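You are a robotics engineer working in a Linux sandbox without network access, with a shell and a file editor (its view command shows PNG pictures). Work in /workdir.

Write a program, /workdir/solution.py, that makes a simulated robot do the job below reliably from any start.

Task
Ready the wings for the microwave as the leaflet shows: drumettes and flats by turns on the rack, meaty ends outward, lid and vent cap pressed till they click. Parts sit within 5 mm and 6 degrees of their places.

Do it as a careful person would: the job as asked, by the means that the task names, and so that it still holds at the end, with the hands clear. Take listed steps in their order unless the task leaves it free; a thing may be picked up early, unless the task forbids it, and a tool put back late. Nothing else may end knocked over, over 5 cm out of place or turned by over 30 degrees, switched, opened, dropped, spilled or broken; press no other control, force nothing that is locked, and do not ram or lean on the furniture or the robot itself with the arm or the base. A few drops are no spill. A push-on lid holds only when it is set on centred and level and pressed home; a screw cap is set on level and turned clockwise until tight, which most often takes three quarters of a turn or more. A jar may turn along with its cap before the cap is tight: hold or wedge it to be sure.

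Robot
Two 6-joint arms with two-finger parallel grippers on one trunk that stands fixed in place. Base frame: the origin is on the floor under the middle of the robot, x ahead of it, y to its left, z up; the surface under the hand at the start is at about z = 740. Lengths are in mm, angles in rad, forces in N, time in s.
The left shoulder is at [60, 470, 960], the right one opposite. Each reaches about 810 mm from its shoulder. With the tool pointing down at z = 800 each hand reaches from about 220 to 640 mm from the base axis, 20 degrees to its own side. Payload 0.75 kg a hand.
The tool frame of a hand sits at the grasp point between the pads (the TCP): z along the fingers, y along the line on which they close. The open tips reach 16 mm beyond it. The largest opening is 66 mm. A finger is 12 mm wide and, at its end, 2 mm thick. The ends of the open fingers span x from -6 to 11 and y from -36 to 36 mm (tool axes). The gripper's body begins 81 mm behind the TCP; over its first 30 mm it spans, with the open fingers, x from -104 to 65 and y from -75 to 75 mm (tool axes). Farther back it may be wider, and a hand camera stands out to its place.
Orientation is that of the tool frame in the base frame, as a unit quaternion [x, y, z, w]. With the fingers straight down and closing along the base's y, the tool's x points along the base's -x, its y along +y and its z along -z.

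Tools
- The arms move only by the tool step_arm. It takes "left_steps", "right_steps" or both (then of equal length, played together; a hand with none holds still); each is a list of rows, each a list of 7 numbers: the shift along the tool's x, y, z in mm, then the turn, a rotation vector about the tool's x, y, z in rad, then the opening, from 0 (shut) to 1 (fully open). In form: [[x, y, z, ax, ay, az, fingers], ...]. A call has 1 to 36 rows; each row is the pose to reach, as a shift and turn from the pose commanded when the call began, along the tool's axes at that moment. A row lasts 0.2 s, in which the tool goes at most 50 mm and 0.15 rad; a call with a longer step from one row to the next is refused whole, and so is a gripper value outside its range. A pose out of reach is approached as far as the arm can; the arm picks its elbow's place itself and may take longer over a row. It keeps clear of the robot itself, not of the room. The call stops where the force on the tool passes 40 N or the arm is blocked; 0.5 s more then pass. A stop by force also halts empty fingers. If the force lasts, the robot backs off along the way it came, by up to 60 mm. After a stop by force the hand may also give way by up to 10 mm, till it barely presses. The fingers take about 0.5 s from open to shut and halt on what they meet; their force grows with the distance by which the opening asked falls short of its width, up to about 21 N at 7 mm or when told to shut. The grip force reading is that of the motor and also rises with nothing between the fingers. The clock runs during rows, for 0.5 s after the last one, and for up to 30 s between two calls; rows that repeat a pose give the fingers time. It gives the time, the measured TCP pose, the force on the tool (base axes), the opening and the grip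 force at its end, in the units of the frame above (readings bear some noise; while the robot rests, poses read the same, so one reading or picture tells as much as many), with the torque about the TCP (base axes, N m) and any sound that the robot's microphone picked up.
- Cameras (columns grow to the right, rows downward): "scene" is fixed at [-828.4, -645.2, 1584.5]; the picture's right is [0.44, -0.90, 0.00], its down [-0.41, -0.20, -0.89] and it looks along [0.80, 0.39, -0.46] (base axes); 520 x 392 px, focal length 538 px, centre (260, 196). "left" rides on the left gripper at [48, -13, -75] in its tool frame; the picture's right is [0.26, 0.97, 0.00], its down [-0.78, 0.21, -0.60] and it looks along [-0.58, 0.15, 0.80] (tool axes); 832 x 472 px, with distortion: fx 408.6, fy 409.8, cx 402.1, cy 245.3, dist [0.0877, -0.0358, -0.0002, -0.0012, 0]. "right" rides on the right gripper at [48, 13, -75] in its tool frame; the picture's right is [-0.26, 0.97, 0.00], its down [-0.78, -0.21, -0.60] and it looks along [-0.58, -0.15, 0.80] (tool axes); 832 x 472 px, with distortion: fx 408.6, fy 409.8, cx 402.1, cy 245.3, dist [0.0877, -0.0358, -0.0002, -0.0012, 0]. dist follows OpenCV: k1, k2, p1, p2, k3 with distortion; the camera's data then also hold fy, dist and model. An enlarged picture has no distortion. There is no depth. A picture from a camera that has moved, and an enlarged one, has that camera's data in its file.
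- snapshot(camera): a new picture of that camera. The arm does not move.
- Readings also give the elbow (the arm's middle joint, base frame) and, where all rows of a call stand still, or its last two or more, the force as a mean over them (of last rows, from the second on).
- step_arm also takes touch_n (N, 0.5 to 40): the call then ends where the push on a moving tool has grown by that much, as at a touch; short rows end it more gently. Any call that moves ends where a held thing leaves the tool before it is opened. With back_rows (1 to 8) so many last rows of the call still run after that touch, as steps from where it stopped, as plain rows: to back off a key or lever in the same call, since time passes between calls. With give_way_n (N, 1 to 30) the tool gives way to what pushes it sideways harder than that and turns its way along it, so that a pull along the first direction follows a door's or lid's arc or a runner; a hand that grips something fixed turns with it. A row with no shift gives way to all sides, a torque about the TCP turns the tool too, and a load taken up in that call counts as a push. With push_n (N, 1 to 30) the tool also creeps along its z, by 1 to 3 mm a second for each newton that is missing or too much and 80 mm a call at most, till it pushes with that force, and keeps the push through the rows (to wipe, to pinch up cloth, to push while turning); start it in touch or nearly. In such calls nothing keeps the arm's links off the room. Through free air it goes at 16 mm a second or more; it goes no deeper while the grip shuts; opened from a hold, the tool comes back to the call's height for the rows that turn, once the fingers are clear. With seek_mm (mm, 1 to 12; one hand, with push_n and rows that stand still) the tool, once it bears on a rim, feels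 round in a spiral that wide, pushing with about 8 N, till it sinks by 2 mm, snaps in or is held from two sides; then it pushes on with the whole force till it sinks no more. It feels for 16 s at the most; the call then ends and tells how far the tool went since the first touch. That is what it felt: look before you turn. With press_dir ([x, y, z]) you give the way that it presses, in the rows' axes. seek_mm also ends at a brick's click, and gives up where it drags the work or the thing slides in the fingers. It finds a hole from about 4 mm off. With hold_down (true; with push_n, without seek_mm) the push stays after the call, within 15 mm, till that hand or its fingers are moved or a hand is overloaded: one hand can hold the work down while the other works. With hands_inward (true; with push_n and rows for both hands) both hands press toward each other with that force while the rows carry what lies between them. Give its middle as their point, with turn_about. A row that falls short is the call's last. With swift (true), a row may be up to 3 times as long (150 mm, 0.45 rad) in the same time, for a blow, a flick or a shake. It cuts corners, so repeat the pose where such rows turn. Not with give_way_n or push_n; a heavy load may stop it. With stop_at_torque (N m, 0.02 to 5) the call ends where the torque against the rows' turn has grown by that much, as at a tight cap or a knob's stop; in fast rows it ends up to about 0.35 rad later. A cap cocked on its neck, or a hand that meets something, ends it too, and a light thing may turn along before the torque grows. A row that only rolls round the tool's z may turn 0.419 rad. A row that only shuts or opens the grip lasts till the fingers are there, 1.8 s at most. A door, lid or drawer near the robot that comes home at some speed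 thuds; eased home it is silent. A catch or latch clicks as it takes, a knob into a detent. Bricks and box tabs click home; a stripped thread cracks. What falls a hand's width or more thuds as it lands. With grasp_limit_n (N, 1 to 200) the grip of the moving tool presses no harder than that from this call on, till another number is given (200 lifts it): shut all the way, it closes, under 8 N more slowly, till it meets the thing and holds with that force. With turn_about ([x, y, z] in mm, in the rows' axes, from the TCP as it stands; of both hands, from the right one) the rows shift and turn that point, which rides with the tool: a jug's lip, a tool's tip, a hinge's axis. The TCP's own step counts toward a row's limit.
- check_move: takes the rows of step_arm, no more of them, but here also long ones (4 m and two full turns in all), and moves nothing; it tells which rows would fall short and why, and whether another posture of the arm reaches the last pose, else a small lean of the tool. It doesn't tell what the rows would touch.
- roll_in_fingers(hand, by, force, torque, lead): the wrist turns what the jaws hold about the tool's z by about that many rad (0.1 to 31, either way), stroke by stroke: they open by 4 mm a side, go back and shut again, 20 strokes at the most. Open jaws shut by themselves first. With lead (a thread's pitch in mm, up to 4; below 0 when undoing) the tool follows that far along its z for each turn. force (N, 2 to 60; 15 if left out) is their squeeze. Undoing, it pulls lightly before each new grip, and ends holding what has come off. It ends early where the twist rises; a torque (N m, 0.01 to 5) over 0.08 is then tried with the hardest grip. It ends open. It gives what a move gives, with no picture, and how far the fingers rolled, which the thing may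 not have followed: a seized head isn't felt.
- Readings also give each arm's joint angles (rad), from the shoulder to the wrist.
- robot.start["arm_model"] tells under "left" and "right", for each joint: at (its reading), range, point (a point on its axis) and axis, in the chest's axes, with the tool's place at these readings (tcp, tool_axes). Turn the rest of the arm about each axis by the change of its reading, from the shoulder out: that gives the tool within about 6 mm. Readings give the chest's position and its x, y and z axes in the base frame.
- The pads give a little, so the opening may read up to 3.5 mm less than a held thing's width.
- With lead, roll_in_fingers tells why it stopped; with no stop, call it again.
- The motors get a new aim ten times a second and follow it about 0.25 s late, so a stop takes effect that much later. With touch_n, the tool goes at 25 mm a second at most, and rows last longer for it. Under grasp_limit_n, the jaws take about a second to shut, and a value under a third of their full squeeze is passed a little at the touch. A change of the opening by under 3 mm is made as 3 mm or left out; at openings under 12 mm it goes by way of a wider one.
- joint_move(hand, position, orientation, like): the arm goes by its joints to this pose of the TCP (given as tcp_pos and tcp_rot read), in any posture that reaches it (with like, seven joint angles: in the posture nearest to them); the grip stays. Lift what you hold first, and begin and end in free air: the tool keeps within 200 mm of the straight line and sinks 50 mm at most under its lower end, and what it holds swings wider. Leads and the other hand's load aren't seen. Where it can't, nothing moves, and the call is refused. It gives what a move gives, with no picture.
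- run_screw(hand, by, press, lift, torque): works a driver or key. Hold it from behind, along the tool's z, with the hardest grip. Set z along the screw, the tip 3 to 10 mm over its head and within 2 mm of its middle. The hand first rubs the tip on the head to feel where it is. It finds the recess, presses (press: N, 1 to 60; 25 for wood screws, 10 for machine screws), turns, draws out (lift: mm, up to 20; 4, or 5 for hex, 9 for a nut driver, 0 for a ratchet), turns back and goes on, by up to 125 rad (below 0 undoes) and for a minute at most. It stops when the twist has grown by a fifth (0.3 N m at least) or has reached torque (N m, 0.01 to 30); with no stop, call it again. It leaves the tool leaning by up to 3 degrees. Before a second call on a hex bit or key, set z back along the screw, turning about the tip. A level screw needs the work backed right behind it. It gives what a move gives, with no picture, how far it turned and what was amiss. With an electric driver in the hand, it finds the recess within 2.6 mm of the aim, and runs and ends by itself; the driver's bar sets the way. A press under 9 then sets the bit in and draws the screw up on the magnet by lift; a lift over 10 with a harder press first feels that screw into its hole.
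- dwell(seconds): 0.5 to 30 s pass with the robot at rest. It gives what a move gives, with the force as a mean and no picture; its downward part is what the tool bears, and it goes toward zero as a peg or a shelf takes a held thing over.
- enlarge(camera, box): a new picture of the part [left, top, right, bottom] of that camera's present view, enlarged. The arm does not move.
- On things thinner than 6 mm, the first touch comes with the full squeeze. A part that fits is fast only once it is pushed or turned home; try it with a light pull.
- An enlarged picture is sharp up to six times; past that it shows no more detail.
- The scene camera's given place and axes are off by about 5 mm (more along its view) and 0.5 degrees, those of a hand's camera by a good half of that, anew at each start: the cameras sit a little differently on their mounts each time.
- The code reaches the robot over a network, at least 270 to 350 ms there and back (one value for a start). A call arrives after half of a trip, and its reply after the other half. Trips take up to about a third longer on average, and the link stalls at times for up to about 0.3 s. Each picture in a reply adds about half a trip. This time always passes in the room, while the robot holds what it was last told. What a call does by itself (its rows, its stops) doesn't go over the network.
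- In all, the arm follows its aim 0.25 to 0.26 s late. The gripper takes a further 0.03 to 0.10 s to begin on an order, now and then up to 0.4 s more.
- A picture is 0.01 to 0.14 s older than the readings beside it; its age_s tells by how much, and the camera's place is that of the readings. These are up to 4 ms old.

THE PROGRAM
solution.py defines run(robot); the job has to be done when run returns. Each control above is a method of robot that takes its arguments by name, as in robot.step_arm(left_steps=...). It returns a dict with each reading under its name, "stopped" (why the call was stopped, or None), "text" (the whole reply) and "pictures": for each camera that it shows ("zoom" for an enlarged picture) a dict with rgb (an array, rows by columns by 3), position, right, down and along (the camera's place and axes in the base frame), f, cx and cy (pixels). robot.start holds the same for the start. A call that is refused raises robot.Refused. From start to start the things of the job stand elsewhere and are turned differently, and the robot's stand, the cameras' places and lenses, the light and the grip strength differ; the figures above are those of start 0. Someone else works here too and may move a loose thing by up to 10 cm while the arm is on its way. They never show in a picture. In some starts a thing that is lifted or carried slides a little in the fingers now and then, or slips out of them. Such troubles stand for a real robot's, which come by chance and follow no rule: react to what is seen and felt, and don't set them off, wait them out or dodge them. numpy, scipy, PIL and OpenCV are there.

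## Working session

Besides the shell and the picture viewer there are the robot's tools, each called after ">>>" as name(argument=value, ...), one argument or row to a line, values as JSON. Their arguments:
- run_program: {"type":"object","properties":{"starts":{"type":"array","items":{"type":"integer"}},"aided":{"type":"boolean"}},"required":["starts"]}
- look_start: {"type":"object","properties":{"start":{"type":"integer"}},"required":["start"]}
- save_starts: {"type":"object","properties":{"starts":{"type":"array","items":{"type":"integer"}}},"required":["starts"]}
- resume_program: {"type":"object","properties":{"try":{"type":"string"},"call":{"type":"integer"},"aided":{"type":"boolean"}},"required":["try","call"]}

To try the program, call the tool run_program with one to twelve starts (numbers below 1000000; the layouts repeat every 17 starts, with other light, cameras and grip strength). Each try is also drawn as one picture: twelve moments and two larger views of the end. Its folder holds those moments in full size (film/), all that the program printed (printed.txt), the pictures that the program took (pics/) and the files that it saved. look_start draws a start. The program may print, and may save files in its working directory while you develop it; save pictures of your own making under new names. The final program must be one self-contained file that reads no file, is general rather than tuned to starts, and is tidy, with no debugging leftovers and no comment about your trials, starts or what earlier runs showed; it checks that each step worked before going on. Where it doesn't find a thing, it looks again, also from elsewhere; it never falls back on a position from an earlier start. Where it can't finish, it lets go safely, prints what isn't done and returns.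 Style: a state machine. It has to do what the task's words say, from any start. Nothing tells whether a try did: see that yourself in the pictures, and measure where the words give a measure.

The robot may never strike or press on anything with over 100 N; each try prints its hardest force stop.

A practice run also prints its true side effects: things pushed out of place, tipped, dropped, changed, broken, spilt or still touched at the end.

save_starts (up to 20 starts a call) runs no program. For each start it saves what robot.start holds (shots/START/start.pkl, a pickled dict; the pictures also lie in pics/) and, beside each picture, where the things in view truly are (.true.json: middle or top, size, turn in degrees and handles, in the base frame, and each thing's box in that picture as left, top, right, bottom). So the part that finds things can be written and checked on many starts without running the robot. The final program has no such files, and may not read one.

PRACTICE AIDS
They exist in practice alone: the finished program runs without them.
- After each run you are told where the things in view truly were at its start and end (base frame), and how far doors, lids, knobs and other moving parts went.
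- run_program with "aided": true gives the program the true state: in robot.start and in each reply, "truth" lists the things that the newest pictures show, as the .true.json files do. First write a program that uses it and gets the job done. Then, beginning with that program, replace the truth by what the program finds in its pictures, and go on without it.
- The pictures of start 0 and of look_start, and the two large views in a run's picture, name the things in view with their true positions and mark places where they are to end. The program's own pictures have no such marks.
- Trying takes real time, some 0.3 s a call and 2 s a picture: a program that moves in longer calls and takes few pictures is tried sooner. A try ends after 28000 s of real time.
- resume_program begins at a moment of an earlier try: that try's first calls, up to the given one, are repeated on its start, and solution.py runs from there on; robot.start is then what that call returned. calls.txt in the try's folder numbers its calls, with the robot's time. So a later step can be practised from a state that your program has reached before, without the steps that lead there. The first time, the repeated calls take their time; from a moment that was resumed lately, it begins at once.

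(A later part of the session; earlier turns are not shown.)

```bash
cd /workdir; ls; wc -l src/*.py; cat dev/mk.sh; ls dev; cat src/a_geometry.py src/b_camera.py src/c_shapes.py
```

```text
__pycache__
dev
pics
runs
shots
solution.py
src
start0
   172 src/a_geometry.py
    95 src/b_camera.py
    99 src/c_shapes.py
   196 src/d_parts.py
   155 src/e_wings.py
    90 src/f_calibration.py
   173 src/g_arm.py
   248 src/h_bench.py
   408 src/i_hands.py
   323 src/j_job.py
  1959 total
#!/bin/bash
# mk.sh [devfile]: builds solution.py
cd /workdir; cat src/[a-z]_*.py > solution.py
if [ -n "$1" ]; then cat dev/wrap.py dev/$1 >> solution.py; fi
python3 -m py_compile solution.py && wc -l solution.py
base.py
bundle.py
c1.py
calls.py
cast.py
cast2.py
chk.py
cl.py
dv.py
e1.py
e10.py
e11.py
e12.py
e13.py
e14.py
e15.py
e16.py
e17.py
e18.py
e19.py
e2.py
e20.py
e21.py
e22.py
e3.py
e4.py
e5.py
e6.py
e7.py
e8.py
e9.py
ed.py
err16.pkl
err16b.pkl
err33.pkl
err33b.pkl
err50.pkl
err50b.pkl
f1.py
f2.py
fr.py
fr2.py
fr3.py
fr4.py
fr5.py
g1.py
g2.py
g3.py
g4.py
g5.py
g6.py
groups.pkl
k1.py
kin0.py
mesh.pkl
mesh2_drumette_16_17.pkl
mesh2_flat_16_17.pkl
meshpar.pkl
mk.sh
mont.py
o1.py
o2.py
o3.py
o4.py
o5.py
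o6.py
o7.py
o8.py
o9.py
plot.py
ro.py
s1.py
s2.py
show.py
slips.py
st.py
t1.py
t2.py
t3.py
t4.py
t5.py
t6.py
t7.py
u1.py
u2.py
u3.py
vis0.py
w1.py
w10.py
w11.py
w12.py
w13.py
w14.py
w14q.py
w2.py
w3.py
w4.py
w5.py
w6.py
w7.py
w8.py
w9.py
wk.py
wrap.py
y1.py
z1.py
z2.py
z3.py
z4.py
z5.py
z6.py
z7.py
z8.py
zooms.pkl
"""Assemble the microwave wing platter as its leaflet shows.

Order: dish, rack, sauce pot, lid, drumettes, flats, cover, vent cap.
Lengths are in mm and angles in rad. A pose is a 4 x 4 matrix in the base frame.
"""
import itertools
import re
from collections import Counter, namedtuple
from contextlib import suppress
from dataclasses import dataclass, replace

import cv2
import numpy as np
from scipy.ndimage import distance_transform_edt, map_coordinates
from scipy.optimize import least_squares
from scipy.spatial.transform import Rotation

norm, inv = np.linalg.norm, np.linalg.inv
DEG = np.pi / 180
TABLE = 740.0
FULL_OPENING = 66.0


class Setback(Exception):
    """A step did not work this time."""


class OutOfReach(Setback):
    """No arm can do a step where the things now stand."""


def options(*ranges):
    """Every combination of the ranges' values, one array for each range."""
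    return np.array(list(itertools.product(*ranges)), float).T


# ---------------------------------------------------------------- poses

def turn(axis, angle):
    """Rotation matrices about the x, y or z axis (0, 1, 2)."""
    i, j = (axis + 1) % 3, (axis + 2) % 3
    m = np.zeros(np.shape(angle) + (3, 3))
    m[..., axis, axis] = 1
    m[..., i, i] = m[..., j, j] = np.cos(angle)
    m[..., j, i] = np.sin(angle)
    m[..., i, j] = -np.sin(angle)
    return m


def frame(rot, pos):
    pose = np.zeros(np.broadcast_shapes(np.shape(rot)[:-2], np.shape(pos)[:-1]) + (4, 4))
    pose[..., :3, :3], pose[..., :3, 3], pose[..., 3, 3] = rot, pos, 1
    return pose


def level(x, y, z, yaw=0.0):
    return frame(turn(2, yaw), [x, y, z])


def raised(pose, height):
    return level(0, 0, height) @ pose


def nudged(pose, step):
    """The pose shifted by step[:3] and turned about its own origin by step[3:] (base axes)."""
    return frame(Rotation.from_rotvec(step[3:]).as_matrix() @ pose[:3, :3], pose[:3, 3] + step[:3])


def gap(a, b):
    """The step that nudges pose a to pose b."""
    twist = Rotation.from_matrix(b[..., :3, :3] @ np.swapaxes(a[..., :3, :3], -1, -2)).as_rotvec()
    return np.concatenate([b[..., :3, 3] - a[..., :3, 3], twist], axis=-1)


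def alike(a, b, distance, angle):
    step = gap(a, b)
    return norm(step[:3]) < distance and norm(step[3:]) < angle


def carry(pose, points):
    """Points given in the frame of a pose, or of each of several poses, in the base frame."""
    origin = pose[:3, 3] if pose.ndim == 2 else pose[..., None, :3, 3]
    return np.asarray(points, float) @ np.swapaxes(pose[..., :3, :3], -1, -2) + origin


def yaw_of(pose):
    return np.arctan2(pose[..., 1, 0], pose[..., 0, 0])


def tilt_of(pose):
    return np.arccos(min(1.0, pose[2, 2]))


def heading_of(tool):
    """The direction that a hand's camera faces."""
    return np.arctan2(-tool[..., 0, 1], tool[..., 1, 1])


def apart(a, b):
    """The level distance between two poses."""
    return norm(a[..., :2, 3] - b[..., :2, 3], axis=-1)


def wrap(angle, period=2 * np.pi):
    return (angle + period / 2) % period - period / 2


def heading_vector(angle):
    return np.stack([np.cos(angle), np.sin(angle), np.zeros_like(angle)], axis=-1)


def circle(radius, z, count=48):
    return radius * heading_vector(np.arange(count) * 2 * np.pi / count) + [0, 0, z]


def hand_rotation(heading, tilt=0.0, roll=0.0):
    """Fingers down with the camera facing the heading, then swung toward it by tilt and to its left by roll."""
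    return turn(2, heading) @ turn(1, -tilt) @ turn(0, roll) @ np.diag([-1.0, 1.0, -1.0])


class Linkage:
    """Kinematics of an arm. Joints: waist, shoulder, elbow, forearm roll, wrist pitch, wrist roll."""
    LOW = np.array([-2.0, -0.9, 0.22, -1.6, 0.25, -3.0])
    HIGH = np.array([2.0, 1.405, 2.5, 1.6, 2.15, 3.0])
    EASE = np.array([0.2, 0.14, 0.4, 0.3, 0.2, 0.3])
    FLANGE = turn(1, np.pi / 2)

    def __init__(self, start, side):
        model = start["arm_model"][side]
        shoulder, elbow, wrist = np.array(model["point"])[[1, 3, 5]]
        self.shoulder = np.array(start["chest position"]) + shoulder @ np.array(start["chest axes"])
        self.upper, self.fore, self.hand = norm(elbow - shoulder), norm(wrist - elbow), norm(model["tcp"] - wrist)

    def forward(self, joints):
        q = np.moveaxis(joints, -1, 0)
        upper = turn(2, q[0]) @ turn(1, q[1] - np.pi / 2)
        fore = upper @ turn(1, q[2])
        rot = fore @ turn(0, q[3]) @ turn(1, q[4]) @ turn(0, q[5]) @ self.FLANGE
        wrist = self.shoulder + self.upper * upper[..., 0] + self.fore * fore[..., 0]
        return frame(rot, wrist + self.hand * rot[..., 2])

    def wrist(self, pose):
        return pose[..., :3, 3] - self.hand * pose[..., :3, 2] - self.shoulder

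    def inverse(self, pose):
        """Joint angles for tool poses; out of reach, the elbow comes out straight."""
        x, y, z = np.moveaxis(self.wrist(pose), -1, 0)
        bend = (x * x + y * y + z * z - self.upper ** 2 - self.fore ** 2) / (2 * self.upper * self.fore)
        elbow = np.arccos(np.clip(bend, -1, 1))
        waist = np.arctan2(y, x)
        shoulder = np.arctan2(np.hypot(x, y), z) - np.arctan2(self.fore * np.sin(elbow),
                                                              self.upper + self.fore * np.cos(elbow))
        fore = turn(2, waist) @ turn(1, shoulder + elbow - np.pi / 2)
        m = np.swapaxes(fore, -1, -2) @ pose[..., :3, :3] @ self.FLANGE.T
        return np.stack([waist, shoulder, elbow, np.arctan2(m[..., 1, 0], -m[..., 2, 0]),
                         np.arccos(np.clip(m[..., 0, 0], -1, 1)), np.arctan2(m[..., 0, 1], m[..., 0, 2])], axis=-1)

    def way(self, first, last, shares):
        """Postures between two others, along which the wrist's reach and the tool's height change evenly."""
        shares = np.r_[0, 1, shares]
        joints = first + np.outer(shares, last - first)
        poses = self.forward(joints)
        now = np.column_stack([norm(self.wrist(poses)[:, :2], axis=1), poses[:, 2, 3]])
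        out, up = (now[0] + np.outer(shares, now[1] - now[0]) - now).T
        poses[:, :3, 3] += out[:, None] * heading_vector(joints[:, 0]) + np.outer(up, [0, 0, 1])
        return self.inverse(poses[2:])

    def strain(self, joints):
        """A cost that rises as a joint nears the end of its range, and is infinite beyond it."""
        room = np.minimum(joints - self.LOW, self.HIGH - joints) / self.EASE
        cost = 2 * (np.maximum(0, 1 - room) ** 2).sum(axis=-1) + 0.02 * joints[..., 5] ** 2
        return np.where(room.min(axis=-1) > 0, cost, np.inf)


# ---------------------------------------------------------------- pictures

TABLE_COLOUR = np.array([0.78, 1.0, 0.86])


def camera_pose(picture):
    u, _, vt = np.linalg.svd(np.array([picture["right"], picture["down"], picture["along"]], float).T)
    return frame(u @ vt, picture["position"])


def white_balance(rgb):
    """Gains for red, green and blue that give the table in a picture its known colour."""
    pixels = cv2.GaussianBlur(rgb.astype(np.float32), (0, 0), 1.5).reshape(-1, 3)
    table = pixels[(abs(pixels / (pixels[:, 1:2] + 1e-3) - TABLE_COLOUR) < 0.13).all(axis=1) & (pixels[:, 1] > 40)]
    if len(table) < len(pixels) / 20:
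        return np.ones(3)
    seen = np.median(table, axis=0)
    return TABLE_COLOUR * seen[1] / seen


def colour_classes(grey, red, warm, green):
    """Maps from -1 to 1 that tell how well each pixel has a named colour."""
    def within(cue, low, high, soft=2):
        return np.clip(np.minimum(cue - low, high - cue) / soft, -1, 1)

    mint = np.minimum(within(green, 6, 22), within(red, -32, -7))
    light = np.median(grey[mint > 0]) if (mint > 0).mean() > 0.03 else 128
    neutral = np.minimum(within(green, -9, 6), within(red, -7, 16))
    meat = within(warm, 27, 200, 4)
    return {"mint": mint,
            "barbecue": np.minimum(meat, within(red, 0.71 * warm, 0.93 * warm)),
            "honey": np.minimum(meat, within(red, 0.42 * warm, 0.71 * warm)),
            "black": np.minimum(neutral, within(grey, 0, 0.85 * light, 5)),
            "white": np.minimum(neutral, within(grey, 0.85 * light, 999, 5)),
            "lime": np.minimum(within(green, 24, 200, 4), within(red, -200, -20, 4)),
            "scarlet": np.minimum(within(red, 45, 200, 6), within(warm - red, -15, 7, 3)),
            "sauce": np.minimum(within(red, 35, 200, 6), within(warm - red, 5, 40, 3))}


class View:
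    """A hand camera's picture, with the camera's pose and a mask of what is hidden."""

    def __init__(self, picture, pose, gains):
        self.pose, self.eye = pose, pose[:3, 3]
        self.focal = np.array([picture["f"], picture.get("fy", picture["f"])])
        self.centre = np.array([picture["cx"], picture["cy"]]) - 0.5
        self.distortion = np.array(picture.get("dist", np.zeros(5)), float)
        self.hidden = np.zeros(picture["rgb"].shape[:2], np.uint8)
        r, g, b = np.moveaxis(cv2.GaussianBlur((picture["rgb"] * gains).astype(np.float32), (0, 0), 0.8) + 12, -1, 0)
        total = r + g + b
        self.cues = {"grey": np.sqrt(total) * 6, "red": 200 * (r - g) / total, "warm": 200 * (r - b) / total,
                     "green": 200 * (g - (r + b) / 2) / total}
        self.cues.update(colour_classes(**self.cues), light=total / 6, redness=r - g, warmth=r - b,
                         greenness=g - (r + b) / 2)

    def project(self, points):
        x, y, z = np.moveaxis((np.asarray(points, float) - self.eye) @ self.pose[:3, :3], -1, 0)
        x, y = x / np.maximum(z, 1.0), y / np.maximum(z, 1.0)
        k1, k2, p1, p2, k3 = self.distortion
        r2 = np.minimum(x * x + y * y, 2.2)
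        k = 1 + r2 * (k1 + r2 * (k2 + r2 * k3))
        near = r2 < 2.2
        return np.stack([x * k + near * (2 * p1 * x * y + p2 * (r2 + 2 * x * x)),
                         y * k + near * (p1 * (r2 + 2 * y * y) + 2 * p2 * x * y)], -1) * self.focal + self.centre

    def outline(self, points, margin=0):
        """Mask of the convex body that these points span."""
        mask = np.zeros_like(self.hidden)
        ahead = (points - self.eye) @ self.pose[:3, 2] > 5
        if ahead.sum() > 2:
            hull = cv2.convexHull(np.clip(self.project(points[ahead]), -8000, 8000).round().astype(np.int32))
            cv2.fillConvexPoly(mask, hull, 1)
            if margin:
                cv2.polylines(mask, [hull], True, 1, 2 * margin)
        return mask

    def hide(self, points, margin=3):
        self.hidden |= self.outline(points, margin)

    def patches(self, colours, margin):
        """Mask of what has one of these colours."""
        mask = (np.max([self.cues[colour] for colour in colours], axis=0) > 0).astype(np.uint8)
        return cv2.dilate(cv2.morphologyEx(mask, cv2.MORPH_OPEN, np.ones((3, 3))), np.ones((2 * margin + 1,) * 2))

    def shows(self, pixels, hidden=None):
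        hidden = self.hidden if hidden is None else hidden
        limit = np.array(hidden.shape[::-1]) - 3
        inside = ((pixels > 2) & (pixels < limit)).all(axis=-1)
        index = np.clip(pixels, 0, limit).round().astype(int)
        return inside & (hidden[index[..., 1], index[..., 0]] == 0)

    def sample(self, cue, pixels):
        return map_coordinates(self.cues[cue], [pixels[..., 1], pixels[..., 0]], order=1, mode="nearest")


# ---------------------------------------------------------------- fitting edges to a picture

# An edge is a set of points with their tangents, the way across it, and how colour cues change that way
# (1: rises, -1: falls, 0: either).
Edge = namedtuple("Edge", "points along across cues")
Fit = namedtuple("Fit", "pose covariance share count")


# Stretches of a ring, by how much its outside faces the eye there.
WHOLE, NEAR, FAR = (-1, 1), (0.08, 1), (-1, 0)


def ring_edge(eye, radius, z, stretch=WHOLE, **cues):
    """A stretch of a level circle."""
    out = circle(1, 0, int(np.clip(400 * radius / norm(eye), 72, 300)))
    points = radius * out + [0, 0, z]
    facing = (out * (eye - points)).sum(axis=1) / norm(eye - points, axis=1)
    keep = (facing > stretch[0]) & (facing < stretch[1])
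    return Edge(points[keep], np.cross([0, 0, 1], out[keep]), out[keep], cues)


def wall_edge(eye, radius, bottom, top, **cues):
    """The two outlines of an upright cylinder."""
    spread = np.arccos(min(1.0, radius / max(1.0, norm(eye[:2]))))
    heights = np.linspace(bottom, top, 12)[1:-1] if spread > 0.5 else np.zeros(0)
    out = heading_vector(np.arctan2(eye[1], eye[0]) + np.repeat([-spread, spread], len(heights)))
    up = np.tile([0.0, 0, 1], (len(out), 1))
    return Edge(radius * out + up * np.tile(heights, 2)[:, None], up, out, cues)


def body_edge(eye, mesh, **cues):
    """The outline of a body that is given as a stack of cross-sections."""
    middle = mesh.mean(axis=(0, 1))
    distance = norm(middle - eye)
    ahead = (middle - eye) / distance
    plane = np.linalg.svd(ahead[None])[2][1:]
    depth = (mesh - eye) @ ahead
    flat = (mesh - eye) @ plane.T * (4 * distance / np.maximum(depth, 20))[..., None] + 300
    mask = np.zeros((600, 600), np.uint8)
    for pair in zip(flat, flat[1:]):
        cv2.fillConvexPoly(mask, cv2.convexHull(np.vstack(pair).round().astype(np.int32)), 1)
    line = cv2.findContours(mask, cv2.RETR_EXTERNAL, cv2.CHAIN_APPROX_NONE)[0][0][:, 0].astype(float)
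    tangent = (np.roll(line, -7, axis=0) - np.roll(line, 7, axis=0))[::9]
    tangent /= norm(tangent, axis=1, keepdims=True) + 1e-9
    nearest = np.argmin(norm(line[::9, None] - flat.reshape(-1, 2), axis=-1), axis=1)
    points = eye + (ahead + (line[::9] - 300) @ plane / (4 * distance)) * depth.ravel()[nearest, None]
    return Edge(points, tangent @ plane, (tangent[:, ::-1] * [-1, 1]) @ plane, cues)


def trace(view, pose, edges, reach, hidden):
    """Search across each edge for where the picture shows it: points, normals, found pixels, and which were found."""
    steps = np.arange(-reach - 1, reach + 1.01, 0.5)
    results = []
    for edge in edges:
        points = carry(pose, edge.points)
        pixels = view.project(points)
        keep = view.shows(pixels, hidden)
        points, pixels = points[keep], pixels[keep]
        along = view.project(points + 0.2 * edge.along[keep] @ pose[:3, :3].T) - pixels
        along /= norm(along, axis=1, keepdims=True) + 1e-9
        normal = along[:, ::-1] * [1, -1]
        across = view.project(points + 0.2 * edge.across[keep] @ pose[:3, :3].T) - pixels
        normal *= np.where((across * normal).sum(axis=1) < 0, -1, 1)[:, None]
        line = pixels[:, None] + steps[:, None] * normal[:, None]
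        slope = 0
        for cue, sign in edge.cues.items():
            profile = sum(view.sample(cue, line + k * along[:, None]) for k in (-1.5, 0, 1.5)) / 3
            change = profile[:, 2:] - profile[:, :-2]
            slope += sign * change if sign else abs(change)
        best = 1 + np.argmax(slope[:, 1:-1] / (1 + (steps[2:-2] / reach) ** 2), axis=1)
        before, peak, after = (slope[np.arange(len(best)), best + k] for k in (-1, 0, 1))
        between = np.clip(0.25 * (before - after) / np.minimum(before - 2 * peak + after, -1e-6), -0.5, 0.5)
        found = pixels + (steps[best + 1] + between)[:, None] * normal
        good = (peak > 1.2) & (peak >= 0.97 * np.maximum(before, after)) & view.shows(found, hidden)
        results.append((edge.points[keep], normal, found, good))
    return [np.concatenate(column) for column in zip(*results)]


def fit_edges(view, edges_from, pose, guess, spread, reaches, hidden, grain):
    """Refine a pose till the part's edges lie on the picture's. spread: how far it may lie from the guess."""
    prior = np.diag(1 / np.asarray(spread, float) ** 2)
    for reach in reaches:
        local, normal, found, good = trace(view, pose, edges_from(carry(inv(pose), view.eye)), reach, hidden)
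        for _ in range(4):
            points = carry(pose, local)
            pixels = view.project(points)
            miss = ((found - pixels) * normal).sum(axis=1)
            slope = np.stack([((view.project(points + 0.1 * e) - pixels) * normal).sum(axis=1) * 10
                              for e in np.eye(3)], axis=1)
            jacobian = np.hstack([slope, np.cross(points - pose[:3, 3], slope)])
            scale = max(0.6 * grain, reach / 4)
            weight = good / (scale ** 2 + miss ** 2) / (1 + good.sum() / 60)
            information = jacobian.T @ (weight[:, None] * jacobian)
            pose = nudged(pose, np.linalg.solve(information + prior,
                                                jacobian.T @ (weight * miss) - prior @ gap(guess, pose)))
    count = int((good & (abs(miss) < 1.2 * grain)).sum())
    return Fit(pose, inv(information + prior), count / max(1, len(good)), count)
```

```bash
cd /workdir; cat src/d_parts.py src/e_wings.py
```

```text
# ---------------------------------------------------------------- the parts

def rack_ribs(offset=0.0):
    """Points along the rack's slats and rails, shifted across them by offset half widths, and that direction."""
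    bay, slat, side = options(range(8), range(7), (-12, 0, 12))
    out = heading_vector(bay * np.pi / 4)
    slats = out * (52 + 9 * slat + 1.5 * offset)[:, None] + np.cross([0, 0, 1], out) * side[:, None] + [0, 0, 3.2]
    bay, radius, side = options(range(8), range(63, 100, 7), (-21.65, 21.65))
    sideways = heading_vector((bay + 2) * np.pi / 4)
    rails = heading_vector(bay * np.pi / 4) * radius[:, None] + sideways * (side + 0.9 * offset)[:, None] + [0, 0, 11]
    return np.vstack([slats, rails]), np.vstack([out, sideways])


def rack_pattern(view, pose, hidden):
    pixels = [view.project(carry(pose, rack_ribs(offset)[0])) for offset in (0, -3, 3)]
    rib, before, after = (view.sample("grey", p) for p in pixels)
    return (np.clip(rib - np.maximum(before, after), -2, 4) * view.shows(pixels[0], hidden)).sum()


def cap_pattern(view, pose, hidden):
    pixels = view.project(carry(pose, circle(12.3, 17, 8)))
    return (np.maximum(0, 50 - view.sample("red", pixels)) * view.shows(pixels, hidden)).sum()


def dish_edges(eye):
    return [ring_edge(eye, 123, 30, (-1, -0.12), green=1), ring_edge(eye, 120, 30, (-0.12, 1), grey=1)]


def rack_outline(eye):
    return [ring_edge(eye, 112, 3, FAR, grey=1), ring_edge(eye, 112, 0, NEAR, grey=1)]


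def rack_edges(eye):
    ribs = [(*rack_ribs(side), -side) for side in (-1, 1)]
    return rack_outline(eye) + [Edge(points, np.cross([0, 0, 1], out), out, {"grey": sign})
                                for points, out, sign in ribs]


def pot_edges(eye):
    return [ring_edge(eye, 23, 48, light=-1), ring_edge(eye, 19.7, 48, light=1)]


def tipped_edges(eye):
    ends = np.array([np.roll(circle(23, x, 24), 1, axis=1) + [0, 0, 23] for x in (-24, 24)])
    return [body_edge(eye, ends, greenness=0.5, light=-0.5)]


def lid_edges(eye):
    return [ring_edge(eye, 26.3, 8.8, FAR, greenness=-1), ring_edge(eye, 26.5, 0, NEAR, green=-1, greenness=-0.3)]


def cap_outline(eye):
    return [ring_edge(eye, 22.7, 15, FAR, redness=-1), ring_edge(eye, 22.8, 0, NEAR, redness=-1)]


def cap_edges(eye):
    out = np.tile(circle(1, 0, 6), (8, 1))
    holes = np.repeat(circle(12.1, 17, 8), 6, axis=0) + 2.4 * out
    return cap_outline(eye) + [Edge(holes, np.cross([0, 0, 1], out), out, {"redness": 1})]


def cover_edges(eye):
    rims = [ring_edge(eye, radius, z, stretch, greenness=1, light=-1)
            for radius, z, stretch in ((129.5, 0, NEAR), (129.3, 11.2, FAR), (107, 66, FAR))]
    return rims + [ring_edge(eye, 18.9, 94.4, FAR, light=-1), ring_edge(eye, 18.9, 69, NEAR, light=-1),
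                   wall_edge(eye, 18.9, 69, 94, light=-1), ring_edge(eye, 11.9, 94.4, NEAR, light=1)]


@dataclass(eq=False)
class Part:
    """A kind of thing: how it looks, how it is held and where it belongs. Its origin is the middle of its foot."""
    name: str
    radius: float
    height: float
    edges: object  # gives the edges that show from an eye
    stencil: tuple = ()  # rings in which it shows a colour: (colour, weight, inner radius, outer radius, height)
    seated_stencil: tuple = ()  # the same on the platter, where that differs
    outline: object = None  # the edges that do not depend on how it is turned, where these are not all
    pattern: object = None  # tells how well its eightfold pattern lies on a picture
    roughness: float = 0.25
    handle: float = 0.0  # where along its x it is held
    width: float = 0.0  # across the handle
    squeeze: float = 200.0  # the most that the fingers may press on it, in N
    tips: float = 0.0  # height of the fingertips that hold it
    lean: float = 0.0  # the most that the hand may tilt on it
    seat: float = TABLE  # height of its foot in the finished platter
    entry: float = 0.0  # how far above the seat it enters what takes it
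    roll: float = 0.0  # how far it has rolled over about its x
    solid: tuple = ()  # the rings (radius, height) that bound what is opaque of it, where that is not all

    def hull(self, pose):
        rings = self.solid or ((self.radius, 0), (self.radius, self.height))
        return carry(pose, np.vstack([circle(*ring) for ring in rings]))


DISH = Part("dish", 123, 30, dish_edges,
            (("mint", -1, 0, 112, 30), ("white", 1, 100, 118, 30), ("mint", 2, 130, 146, 30)),
            handle=98, tips=21, lean=25 * DEG)
RACK = Part("rack", 112, 24, rack_edges, (("black", 1, 0, 104, 3), ("black", -1, 118, 130, 3)),
            (("mint", -1, 0, 112, 25), ("black", 1, 30, 104, 3), ("white", 1, 116, 122, 25), ("mint", 2, 130, 146, 25)),
            rack_outline, rack_pattern, width=54, tips=8, lean=43 * DEG, seat=TABLE + 5, entry=25)
POT = Part("pot", 23, 48, pot_edges, (("sauce", 2, 0, 12, 38), ("white", 1, 20, 24, 48), ("sauce", -1, 27, 40, 38)),
           width=46, tips=28, lean=30 * DEG, seat=TABLE + 9, entry=20)
LID = Part("lid", 26.5, 23, lid_edges, (("lime", 1, 0, 24, 10), ("lime", -1, 32, 42, 10)),
           width=18, tips=11.5, lean=25 * DEG, seat=TABLE + 50, entry=7, solid=((26.5, 0), (26.5, 9), (9, 23)))
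COVER = Part("cover", 130, 94, cover_edges,
             (("mint", -2, 120, 127, 5), ("mint", 1, 134, 146, 5), ("mint", 1, 30, 105, 5), ("mint", -1, 11, 18, 94)),
             (("mint", -1, 0, 127, 5), ("mint", 1, 134, 146, 5), ("white", 1, 12, 18, 94)),
             width=38, tips=74, lean=35 * DEG, seat=TABLE + 22, entry=8, solid=((19, 69), (19, 94)))
CAP = Part("cap", 23, 17, cap_edges, (("scarlet", 1, 0, 21, 16), ("scarlet", -1, 32, 42, 16)), (),
           cap_outline, cap_pattern, width=46, tips=3, lean=25 * DEG, seat=TABLE + 105, entry=11)

# The dish is drawn by shut fingers inside its wall (DISH), or pushed by open ones from outside (WALL).
WALL = replace(DISH, handle=-142, width=46, tips=14, lean=12 * DEG)
# The pot on its side, with x toward its mouth.
TIPPED = Part("pot", 33, 46, tipped_edges, (("white", 1, 0, 18, 35), ("white", -1, 40, 50, 23)), roughness=0.5)


def plan_grid(centre, half, step):
    xs, ys = (c + np.arange(-half, half + 1, step) for c in centre[:2])
    return np.stack([*np.meshgrid(xs, ys, indexing="ij"), np.zeros((len(xs), len(ys)))], axis=-1)


def plan_view(view, cue, grid, z):
    """A cue as seen from straight above at height z; zero where the picture does not show it."""
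    pixels = view.project(grid + [0, 0, z])
    return view.sample(cue, pixels) * view.shows(pixels)


def spot(view, stencil, centre, span, foot):
    """The best few poses within span of the centre at which the picture's colours match a stencil."""
    outer = max(ring[3] for ring in stencil)
    step = 4.0 if outer > 80 else 2.5
    grid = plan_grid(centre, span + outer, step)
    radii = norm(plan_grid((0, 0), step * (outer // step), step), axis=-1)
    score = 0
    for colour, weight, low, high, z in stencil:
        kernel = ((radii >= low) & (radii <= high)).astype(np.float32)
        score += weight * cv2.filter2D(plan_view(view, colour, grid, foot + z), -1, kernel / kernel.sum(),
                                       borderType=cv2.BORDER_CONSTANT)
    score /= sum(abs(ring[1]) for ring in stencil)
    score[norm(grid[..., :2] - centre[:2], axis=-1) > span] = -1
    for _ in range(3):
        best = np.unravel_index(np.argmax(score), score.shape)
        if score[best] < 0.25:
            return
        yield level(*grid[best][:2], foot)
        score[norm(grid - grid[best], axis=-1) < 0.6 * outer] = -1


def see_through(view, pose):
    """Whether the table shows within a large round thing, as it does through the cover but not through the dish."""
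    pixels = view.project(carry(pose, np.vstack([circle(radius, 10) for radius in (45, 65, 85, 105)])))
    green = view.sample("green", pixels)[view.shows(pixels)]
    return ((green > 4.5) & (green < 20)).sum() > 0.3 * len(green)


def spot_tipped(view, centre, span, foot):
    """The pose of a pot that lies on its side within span of the centre, either way round, or None."""
    fits = [fit_part(view, TIPPED, guess @ level(0, 0, 0, yaw), [6, 6, 4, 0.02, 0.05, 0.3], view.hidden)
            for guess in spot(view, TIPPED.stencil, centre, span, foot) for yaw in np.arange(6) * np.pi / 6]
    fits = [fit for fit in fits if fit.share > 0.62 and fit.count > 30]
    return max(fits, key=lambda fit: fit.share).pose if fits else None


def mouth_ahead(view, pose):
    """How strongly a view tells that the tipped pot's reddish inside, and not its foot, lies toward +x."""
    end = np.sign(carry(inv(pose), view.eye)[0])
    face = carry(pose, np.roll(circle(12, 24 * end, 12), 1, axis=1) + [0, 0, 23])
    facing, pixels = pose[:3, 0] @ (view.eye - face[0]) / norm(view.eye - face[0]), view.project(face)
    return facing * (view.sample("red", pixels).mean() - 5) * view.shows(pixels).all() * (end * facing > 0.15)


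def set_down(view, part, pose, foot):
    """The level pose at a known height that lies on the same line of sight as a fitted one."""
    ray = view.eye - pose[:3, 3] - [0, 0, part.height / 2]
    return level(*pose[:3, 3] + ray * (foot - pose[2, 3]) / ray[2], yaw_of(pose))


def fit_part(view, part, guess, spread, hidden=None):
    """Fit a part from a guess that is some millimetres off."""
    pixels_per_mm = view.focal[0] / norm(guess[:3, 3] - view.eye)
    grain = max(1.0, part.roughness * pixels_per_mm / 1.2)
    wide = np.clip(2.0 * max(spread[:3]) * pixels_per_mm, 5, 22)
    pose = fit_edges(view, part.outline or part.edges, guess, guess, spread, (wide, wide / 2, 3 * grain),
                     hidden, grain).pose
    starts = [(pose, guess)]
    if part.pattern:
        turns = [level(0, 0, 0, yaw) for yaw in np.arange(-22.5, 22.5, 0.75) * DEG]
        scores = np.array([part.pattern(view, pose @ trial, hidden) for trial in turns])
        best = turns[np.argmax(sum(np.roll(scores, k) * (5 - abs(k)) for k in range(-4, 5)))]
        starts += [(pose @ best, guess @ best), (guess, guess)]
    return max((fit_edges(view, part.edges, *start, spread, grain * np.array([2.5, 2, 2]), hidden, grain)
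                for start in starts), key=lambda fit: fit.share)


# ---------------------------------------------------------------- the wings' shapes

def wing_mesh(table):
    """Each line is a cross-section: its x, the height of its middle, and its radius in sixteen directions."""
    rows = np.array(table.split(), float).reshape(-1, 18)
    spokes = np.roll(circle(1, 0, 16), 1, axis=1)
    mesh = np.insert(rows[:, :2], 1, 0, axis=1)[:, None] + rows[:, 2:, None] * spokes
    return np.maximum(mesh, [-np.inf, -np.inf, 0])


# The meaty end of a wing lies at -x; its origin is in the middle of its flat underside.
DRUMETTE_MESH = wing_mesh("""
    -36.5 14.0  2.0  1.0  1.0  1.0  1.0  1.0  1.0  1.3  2.2  4.1  7.1  9.9 11.0  9.0  6.6  3.9
    -35.3 14.2  6.3  4.6  3.6  3.3  3.4  3.9  4.5  5.2  6.3  7.6  9.4 11.4 13.0 11.7 10.6  8.8
    -32.7 14.7  9.3  8.5  8.1  7.7  7.7  8.2  8.3  9.3 11.1 13.3 13.7 13.9 15.0 15.3 13.3 11.0
    -29.0 15.4 14.0 14.9 14.3 12.5 12.5 14.1 13.0 12.3 13.3 15.7 15.8 15.9 17.3 18.3 17.2 14.6
    -24.0 16.3 16.2 15.3 14.4 13.4 13.5 15.1 15.2 13.9 14.4 16.6 17.2 17.9 19.0 19.8 19.6 18.4
    -18.0 16.7 16.8 16.3 16.5 16.9 18.0 17.3 17.3 15.9 14.9 15.9 17.7 18.4 19.2 20.0 20.2 19.3
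    -12.0 15.8 15.4 16.3 17.1 17.5 18.9 18.6 17.9 16.7 17.1 17.8 17.1 16.9 18.4 19.3 18.3 16.8
     -6.0 14.9 14.4 15.7 15.7 15.6 17.1 16.3 16.4 14.7 14.7 16.3 16.1 15.8 17.2 18.3 17.1 15.1
      0.0 14.0 11.8 12.5 13.7 13.4 14.7 14.7 14.0 12.3 12.0 12.1 13.2 14.6 15.3 16.0 15.3 12.8
      6.0 12.8  9.8  9.2  9.9 10.8 11.7 11.9 12.0 10.6 10.6 10.8 10.9 10.8 11.5 12.6 11.8 10.3
     12.0 11.6  8.1  8.6  8.6  8.8  8.2  8.5  9.1  8.2  8.1  8.7  9.6 10.7 10.9  9.7 10.2  8.7
     18.0 10.4  6.2  6.5  7.1  7.3  8.0  7.3  7.3  7.4  7.5  8.1  9.2  9.6  9.6  9.2  9.0  7.1
     24.0 10.0  7.3  7.5  8.3  8.5  8.2  7.8  7.6  7.0  7.2  7.6  8.1  7.9  8.4  9.2  8.3  7.5
     29.0 10.0  9.9 10.7 12.3 14.6 13.1 12.8 11.7  9.5  9.4 10.0  9.7  9.8  9.7 10.8 10.5  9.6
     32.6 10.0  9.0  9.6 10.5 12.4 12.3 11.0 10.6  8.9  8.7  9.5  9.6  9.3 10.2 11.1 10.2  9.0
     35.1 10.0  5.7  6.0  6.6  7.6  8.6  8.1  8.1  6.8  6.3  6.8  7.4  8.3  9.3 10.3  8.2  6.3
     36.2 10.0  2.5  2.4  2.7  3.5  4.5  4.8  4.7  3.8  3.5  3.9  5.2  6.8  8.5  8.0  5.4  3.4""")
FLAT_MESH = wing_mesh("""
    -37.4  9.0  1.0  1.0  1.0  1.0  1.0  1.7  2.9  4.4  5.6  5.3  4.5  4.0  3.6  3.0  2.1  1.3
    -36.0  9.2  3.8  3.4  3.2  3.0  3.0  3.5  4.8  6.9  8.3  8.1  7.8  8.1  7.4  6.6  6.0  4.7
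    -33.0  9.9  7.4  6.9  7.0  6.7  6.0  5.8  6.3  7.4  8.9  9.5 10.1 11.0 10.7  9.9  9.8  8.9
    -29.0 10.9 10.7 10.7 10.6 10.4 10.1  9.4  9.1  9.7 11.2 12.4 13.6 13.8 13.4 13.0 12.5 11.1
    -24.0 12.1 13.1 14.1 13.6 12.8 13.0 12.5 11.4 11.3 11.7 14.0 15.6 15.8 15.1 14.1 13.0 12.6
    -18.0 13.2 14.9 15.8 16.3 15.8 16.3 16.4 14.0 13.2 13.7 15.3 16.5 16.6 16.0 15.2 14.4 14.3
    -12.0 13.8 17.1 16.3 16.3 16.8 17.2 17.1 15.1 14.6 15.8 16.0 16.4 16.8 16.8 16.7 16.6 16.8
     -6.0 14.4 16.2 16.9 15.8 15.7 16.0 16.3 15.4 15.1 16.5 16.0 16.7 17.6 17.8 17.6 16.9 16.3
      0.0 15.0 15.7 16.6 17.0 17.2 16.3 15.0 14.7 15.6 16.8 16.3 17.9 18.7 18.8 18.4 17.3 16.6
      6.0 14.7 15.0 15.4 17.1 17.6 16.8 15.4 15.8 16.4 16.2 17.3 18.0 19.0 19.4 19.4 18.6 16.6
     12.0 14.4 15.2 13.8 13.5 14.1 14.4 14.9 14.1 13.9 14.9 16.2 18.2 19.0 19.2 19.1 18.0 16.9
     18.0 14.1 16.1 14.1 13.2 12.4 12.0 11.8 12.0 12.5 14.4 15.6 17.1 17.8 18.0 18.0 17.5 16.5
     24.0 13.3 13.9 13.3 12.3 11.7 11.5 11.8 12.1 12.1 13.7 14.9 15.8 15.9 16.1 16.0 15.3 13.9
     29.0 12.4 11.8 10.8 10.8 10.8 10.3 10.2 10.7 10.9 12.0 13.5 14.3 13.3 13.9 14.5 14.4 12.3
     32.5 11.7  8.8  7.6  7.3  7.2  6.8  6.7  7.1  7.9  9.2 11.1 11.9 11.8 12.3 12.9 12.4 10.5
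     35.0 11.2  5.4  3.7  3.0  2.7  2.7  2.7  2.9  3.6  5.0  7.4  9.7 10.0 10.6 11.5 10.3  7.9
     36.0 11.0  2.1  1.0  1.0  1.0  1.0  1.0  1.0  1.0  2.4  4.9  7.6  8.6  9.8 10.0  7.5  4.5""")


def wing_edges(mesh):
    return lambda eye: [body_edge(eye, mesh, warmth=-0.8)]


WING = dict(roughness=0.8, squeeze=5, tips=11, seat=TABLE + 9, entry=9)
DRUMETTE = Part("drumette", 37, 34, wing_edges(DRUMETTE_MESH), handle=-16, width=33, **WING)
FLAT = Part("flat", 37, 31, wing_edges(FLAT_MESH), handle=-4, width=32, **WING)
GLAZES = {DRUMETTE: "barbecue", FLAT: "honey"}
MESHES = {DRUMETTE: DRUMETTE_MESH, FLAT: FLAT_MESH}
BACK = options(range(-26, 11, 4), (-4, 0, 4), [20]).T  # points on the meat of either kind
PAN_FLOOR = TABLE + 4
RAILS = RACK.seat + 11  # the top of the rails on either side of a bay


def rolled(kind, roll, pitch):
    """A wing that has rolled off its flat underside, as a part of its own."""
    mesh = MESHES[kind] @ (turn(1, pitch) @ turn(0, roll)).T
    held = mesh[np.argmin(abs(mesh[:, 0, 0] - kind.handle))]
    mesh -= [0, (held[:, 1].min() + held[:, 1].max()) / 2, mesh[..., 2].min()]
    part = replace(kind, edges=wing_edges(mesh), roll=roll)
    MESHES[part] = mesh
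    return part


# The ways in which a wing can come to rest: upright, or with a roll and a pitch (in degrees).
LIES = {kind: [kind] + [rolled(kind, roll * DEG, pitch * DEG) for roll, pitch in rests] for kind, rests in (
    (DRUMETTE, ((-41, 4), (53, 4), (-98, 5), (89, 8))),
    (FLAT, ((-48, -4), (68, 3), (-104, 3), (105, 0), (-135, 14), (154, 4))))}

# The wings' places in the frame of the rack.
BAYS = [level(0, 0, 0, k * np.pi / 4) @ level(71, 0, WING["seat"] - RACK.seat, np.pi) for k in range(8)]

# lie: None where none fits, as for a wing that leans on something. share: how much of its outline fits the picture.
# sure: how much better it fits than it would the other way round.
Wing = namedtuple("Wing", "kind lie pose share sure")
GOOD_SHARE = 0.62
WING_SPACING = 27  # sightings that are nearer to each other show one wing


def depth_in(wing, points):
    """How deep points lie in a wing, seen from above."""
    mesh = MESHES[wing.lie or wing.kind]
    x, y, z = np.moveaxis(carry(inv(wing.pose), points), -1, 0)
    low, high = (np.interp(x, mesh[:, 0, 0], side) for side in (mesh[..., 1].min(axis=1), mesh[..., 1].max(axis=1)))
    return np.min([y - low, high - y, wing.kind.radius - abs(x), wing.kind.height - z], axis=0)


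def glaze_at(view, kind, pose):
    """How much of the back of a wing at this pose is seen to have the kind's glaze."""
    pixels = view.project(carry(pose, BACK))
    return ((view.sample(GLAZES[kind], pixels) > 0) & view.shows(pixels)).mean()


def seen_empty(view, bay):
    """Whether a bay is in plain view with no wing in it."""
    shown = view.shows(view.project(carry(bay, BACK))).mean()
    return shown > 0.65 and sum(glaze_at(view, kind, bay) for kind in GLAZES) < 0.15


def wing_guesses(view, kind, centre, span, foot):
    """For each oval of the kind's glaze within span of the centre, the two ways in which a wing may lie there."""
    grid, around = plan_grid(centre, span + 50, 2.0), plan_grid((0, 0), 50, 2.0)
    glaze = plan_view(view, GLAZES[kind], grid, foot + 17).astype(np.float32)
    glaze = cv2.morphologyEx(np.sign(glaze), cv2.MORPH_CLOSE, np.ones((3, 3)))
    yaws, scores = np.arange(24) * np.pi / 24, []
    for yaw in yaws:
        size = norm((around @ turn(2, yaw))[..., :2] / [35 + 0.4 * kind.handle, 15], axis=-1)
        oval, rim = size < 1, abs(size - 1.3) < 0.15
        scores.append(cv2.filter2D(glaze, -1, oval / oval.sum() - 0.5 * rim / rim.sum()))
    score, yaw = np.max(scores, axis=0), yaws[np.argmax(scores, axis=0)]
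    score[norm(grid[..., :2] - centre[:2], axis=-1) > span + 12] = 0
    while score.max() > 0.75:
        best = np.unravel_index(np.argmax(score), score.shape)
        yield [level(*grid[best][:2], foot, yaw[best] + way) @ level(-0.6 * kind.handle, 0, 0) for way in (0, np.pi)]
        score[norm((grid - grid[best]) @ turn(2, yaw[best]) / [50, WING_SPACING, 1], axis=-1) < 1] = 0


def fit_wing(view, kind, guesses, hidden):
    """The wing at one of two guesses. It is taken to be upright unless another lie fits clearly better."""
    wings = [Wing(kind, None, guesses[0], 0.0, 0.0)]
    for lie in LIES[kind]:
        rocking = 0.06 if lie.roll else 0.03
        worse, better = sorted((fit_part(view, lie, guess, [6, 6, 1.5, rocking, rocking, 0.25], hidden)
                                for guess in guesses), key=lambda fit: fit.share)
        share = better.share - 0.1 * bool(lie.roll)
        if share > 0.42 and better.count > 25:
            pose = set_down(view, lie, better.pose, guesses[0][2, 3])
            wings.append(Wing(kind, lie, pose, share, better.share - worse.share))
            if share > GOOD_SHARE:
                break
    return max(wings, key=lambda wing: wing.share)


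def consensus(sightings):
    """One wing for each cluster of sightings: the mean of those that agree with the best supported one."""
    def agreeing(wing):
        return [other for other in sightings if other.lie is wing.lie and alike(wing.pose, other.pose, 10, 0.3)]

    wings = []
    for wing in sorted(sightings, key=lambda wing: -sum(w.share ** 3 + w.sure / 4 for w in agreeing(wing))):
        if all(apart(wing.pose, other.pose) > WING_SPACING for other in wings):
            step = np.mean([gap(wing.pose, other.pose) for other in agreeing(wing)], axis=0)
            wings.append(wing._replace(pose=nudged(wing.pose, step)))
    return wings
```

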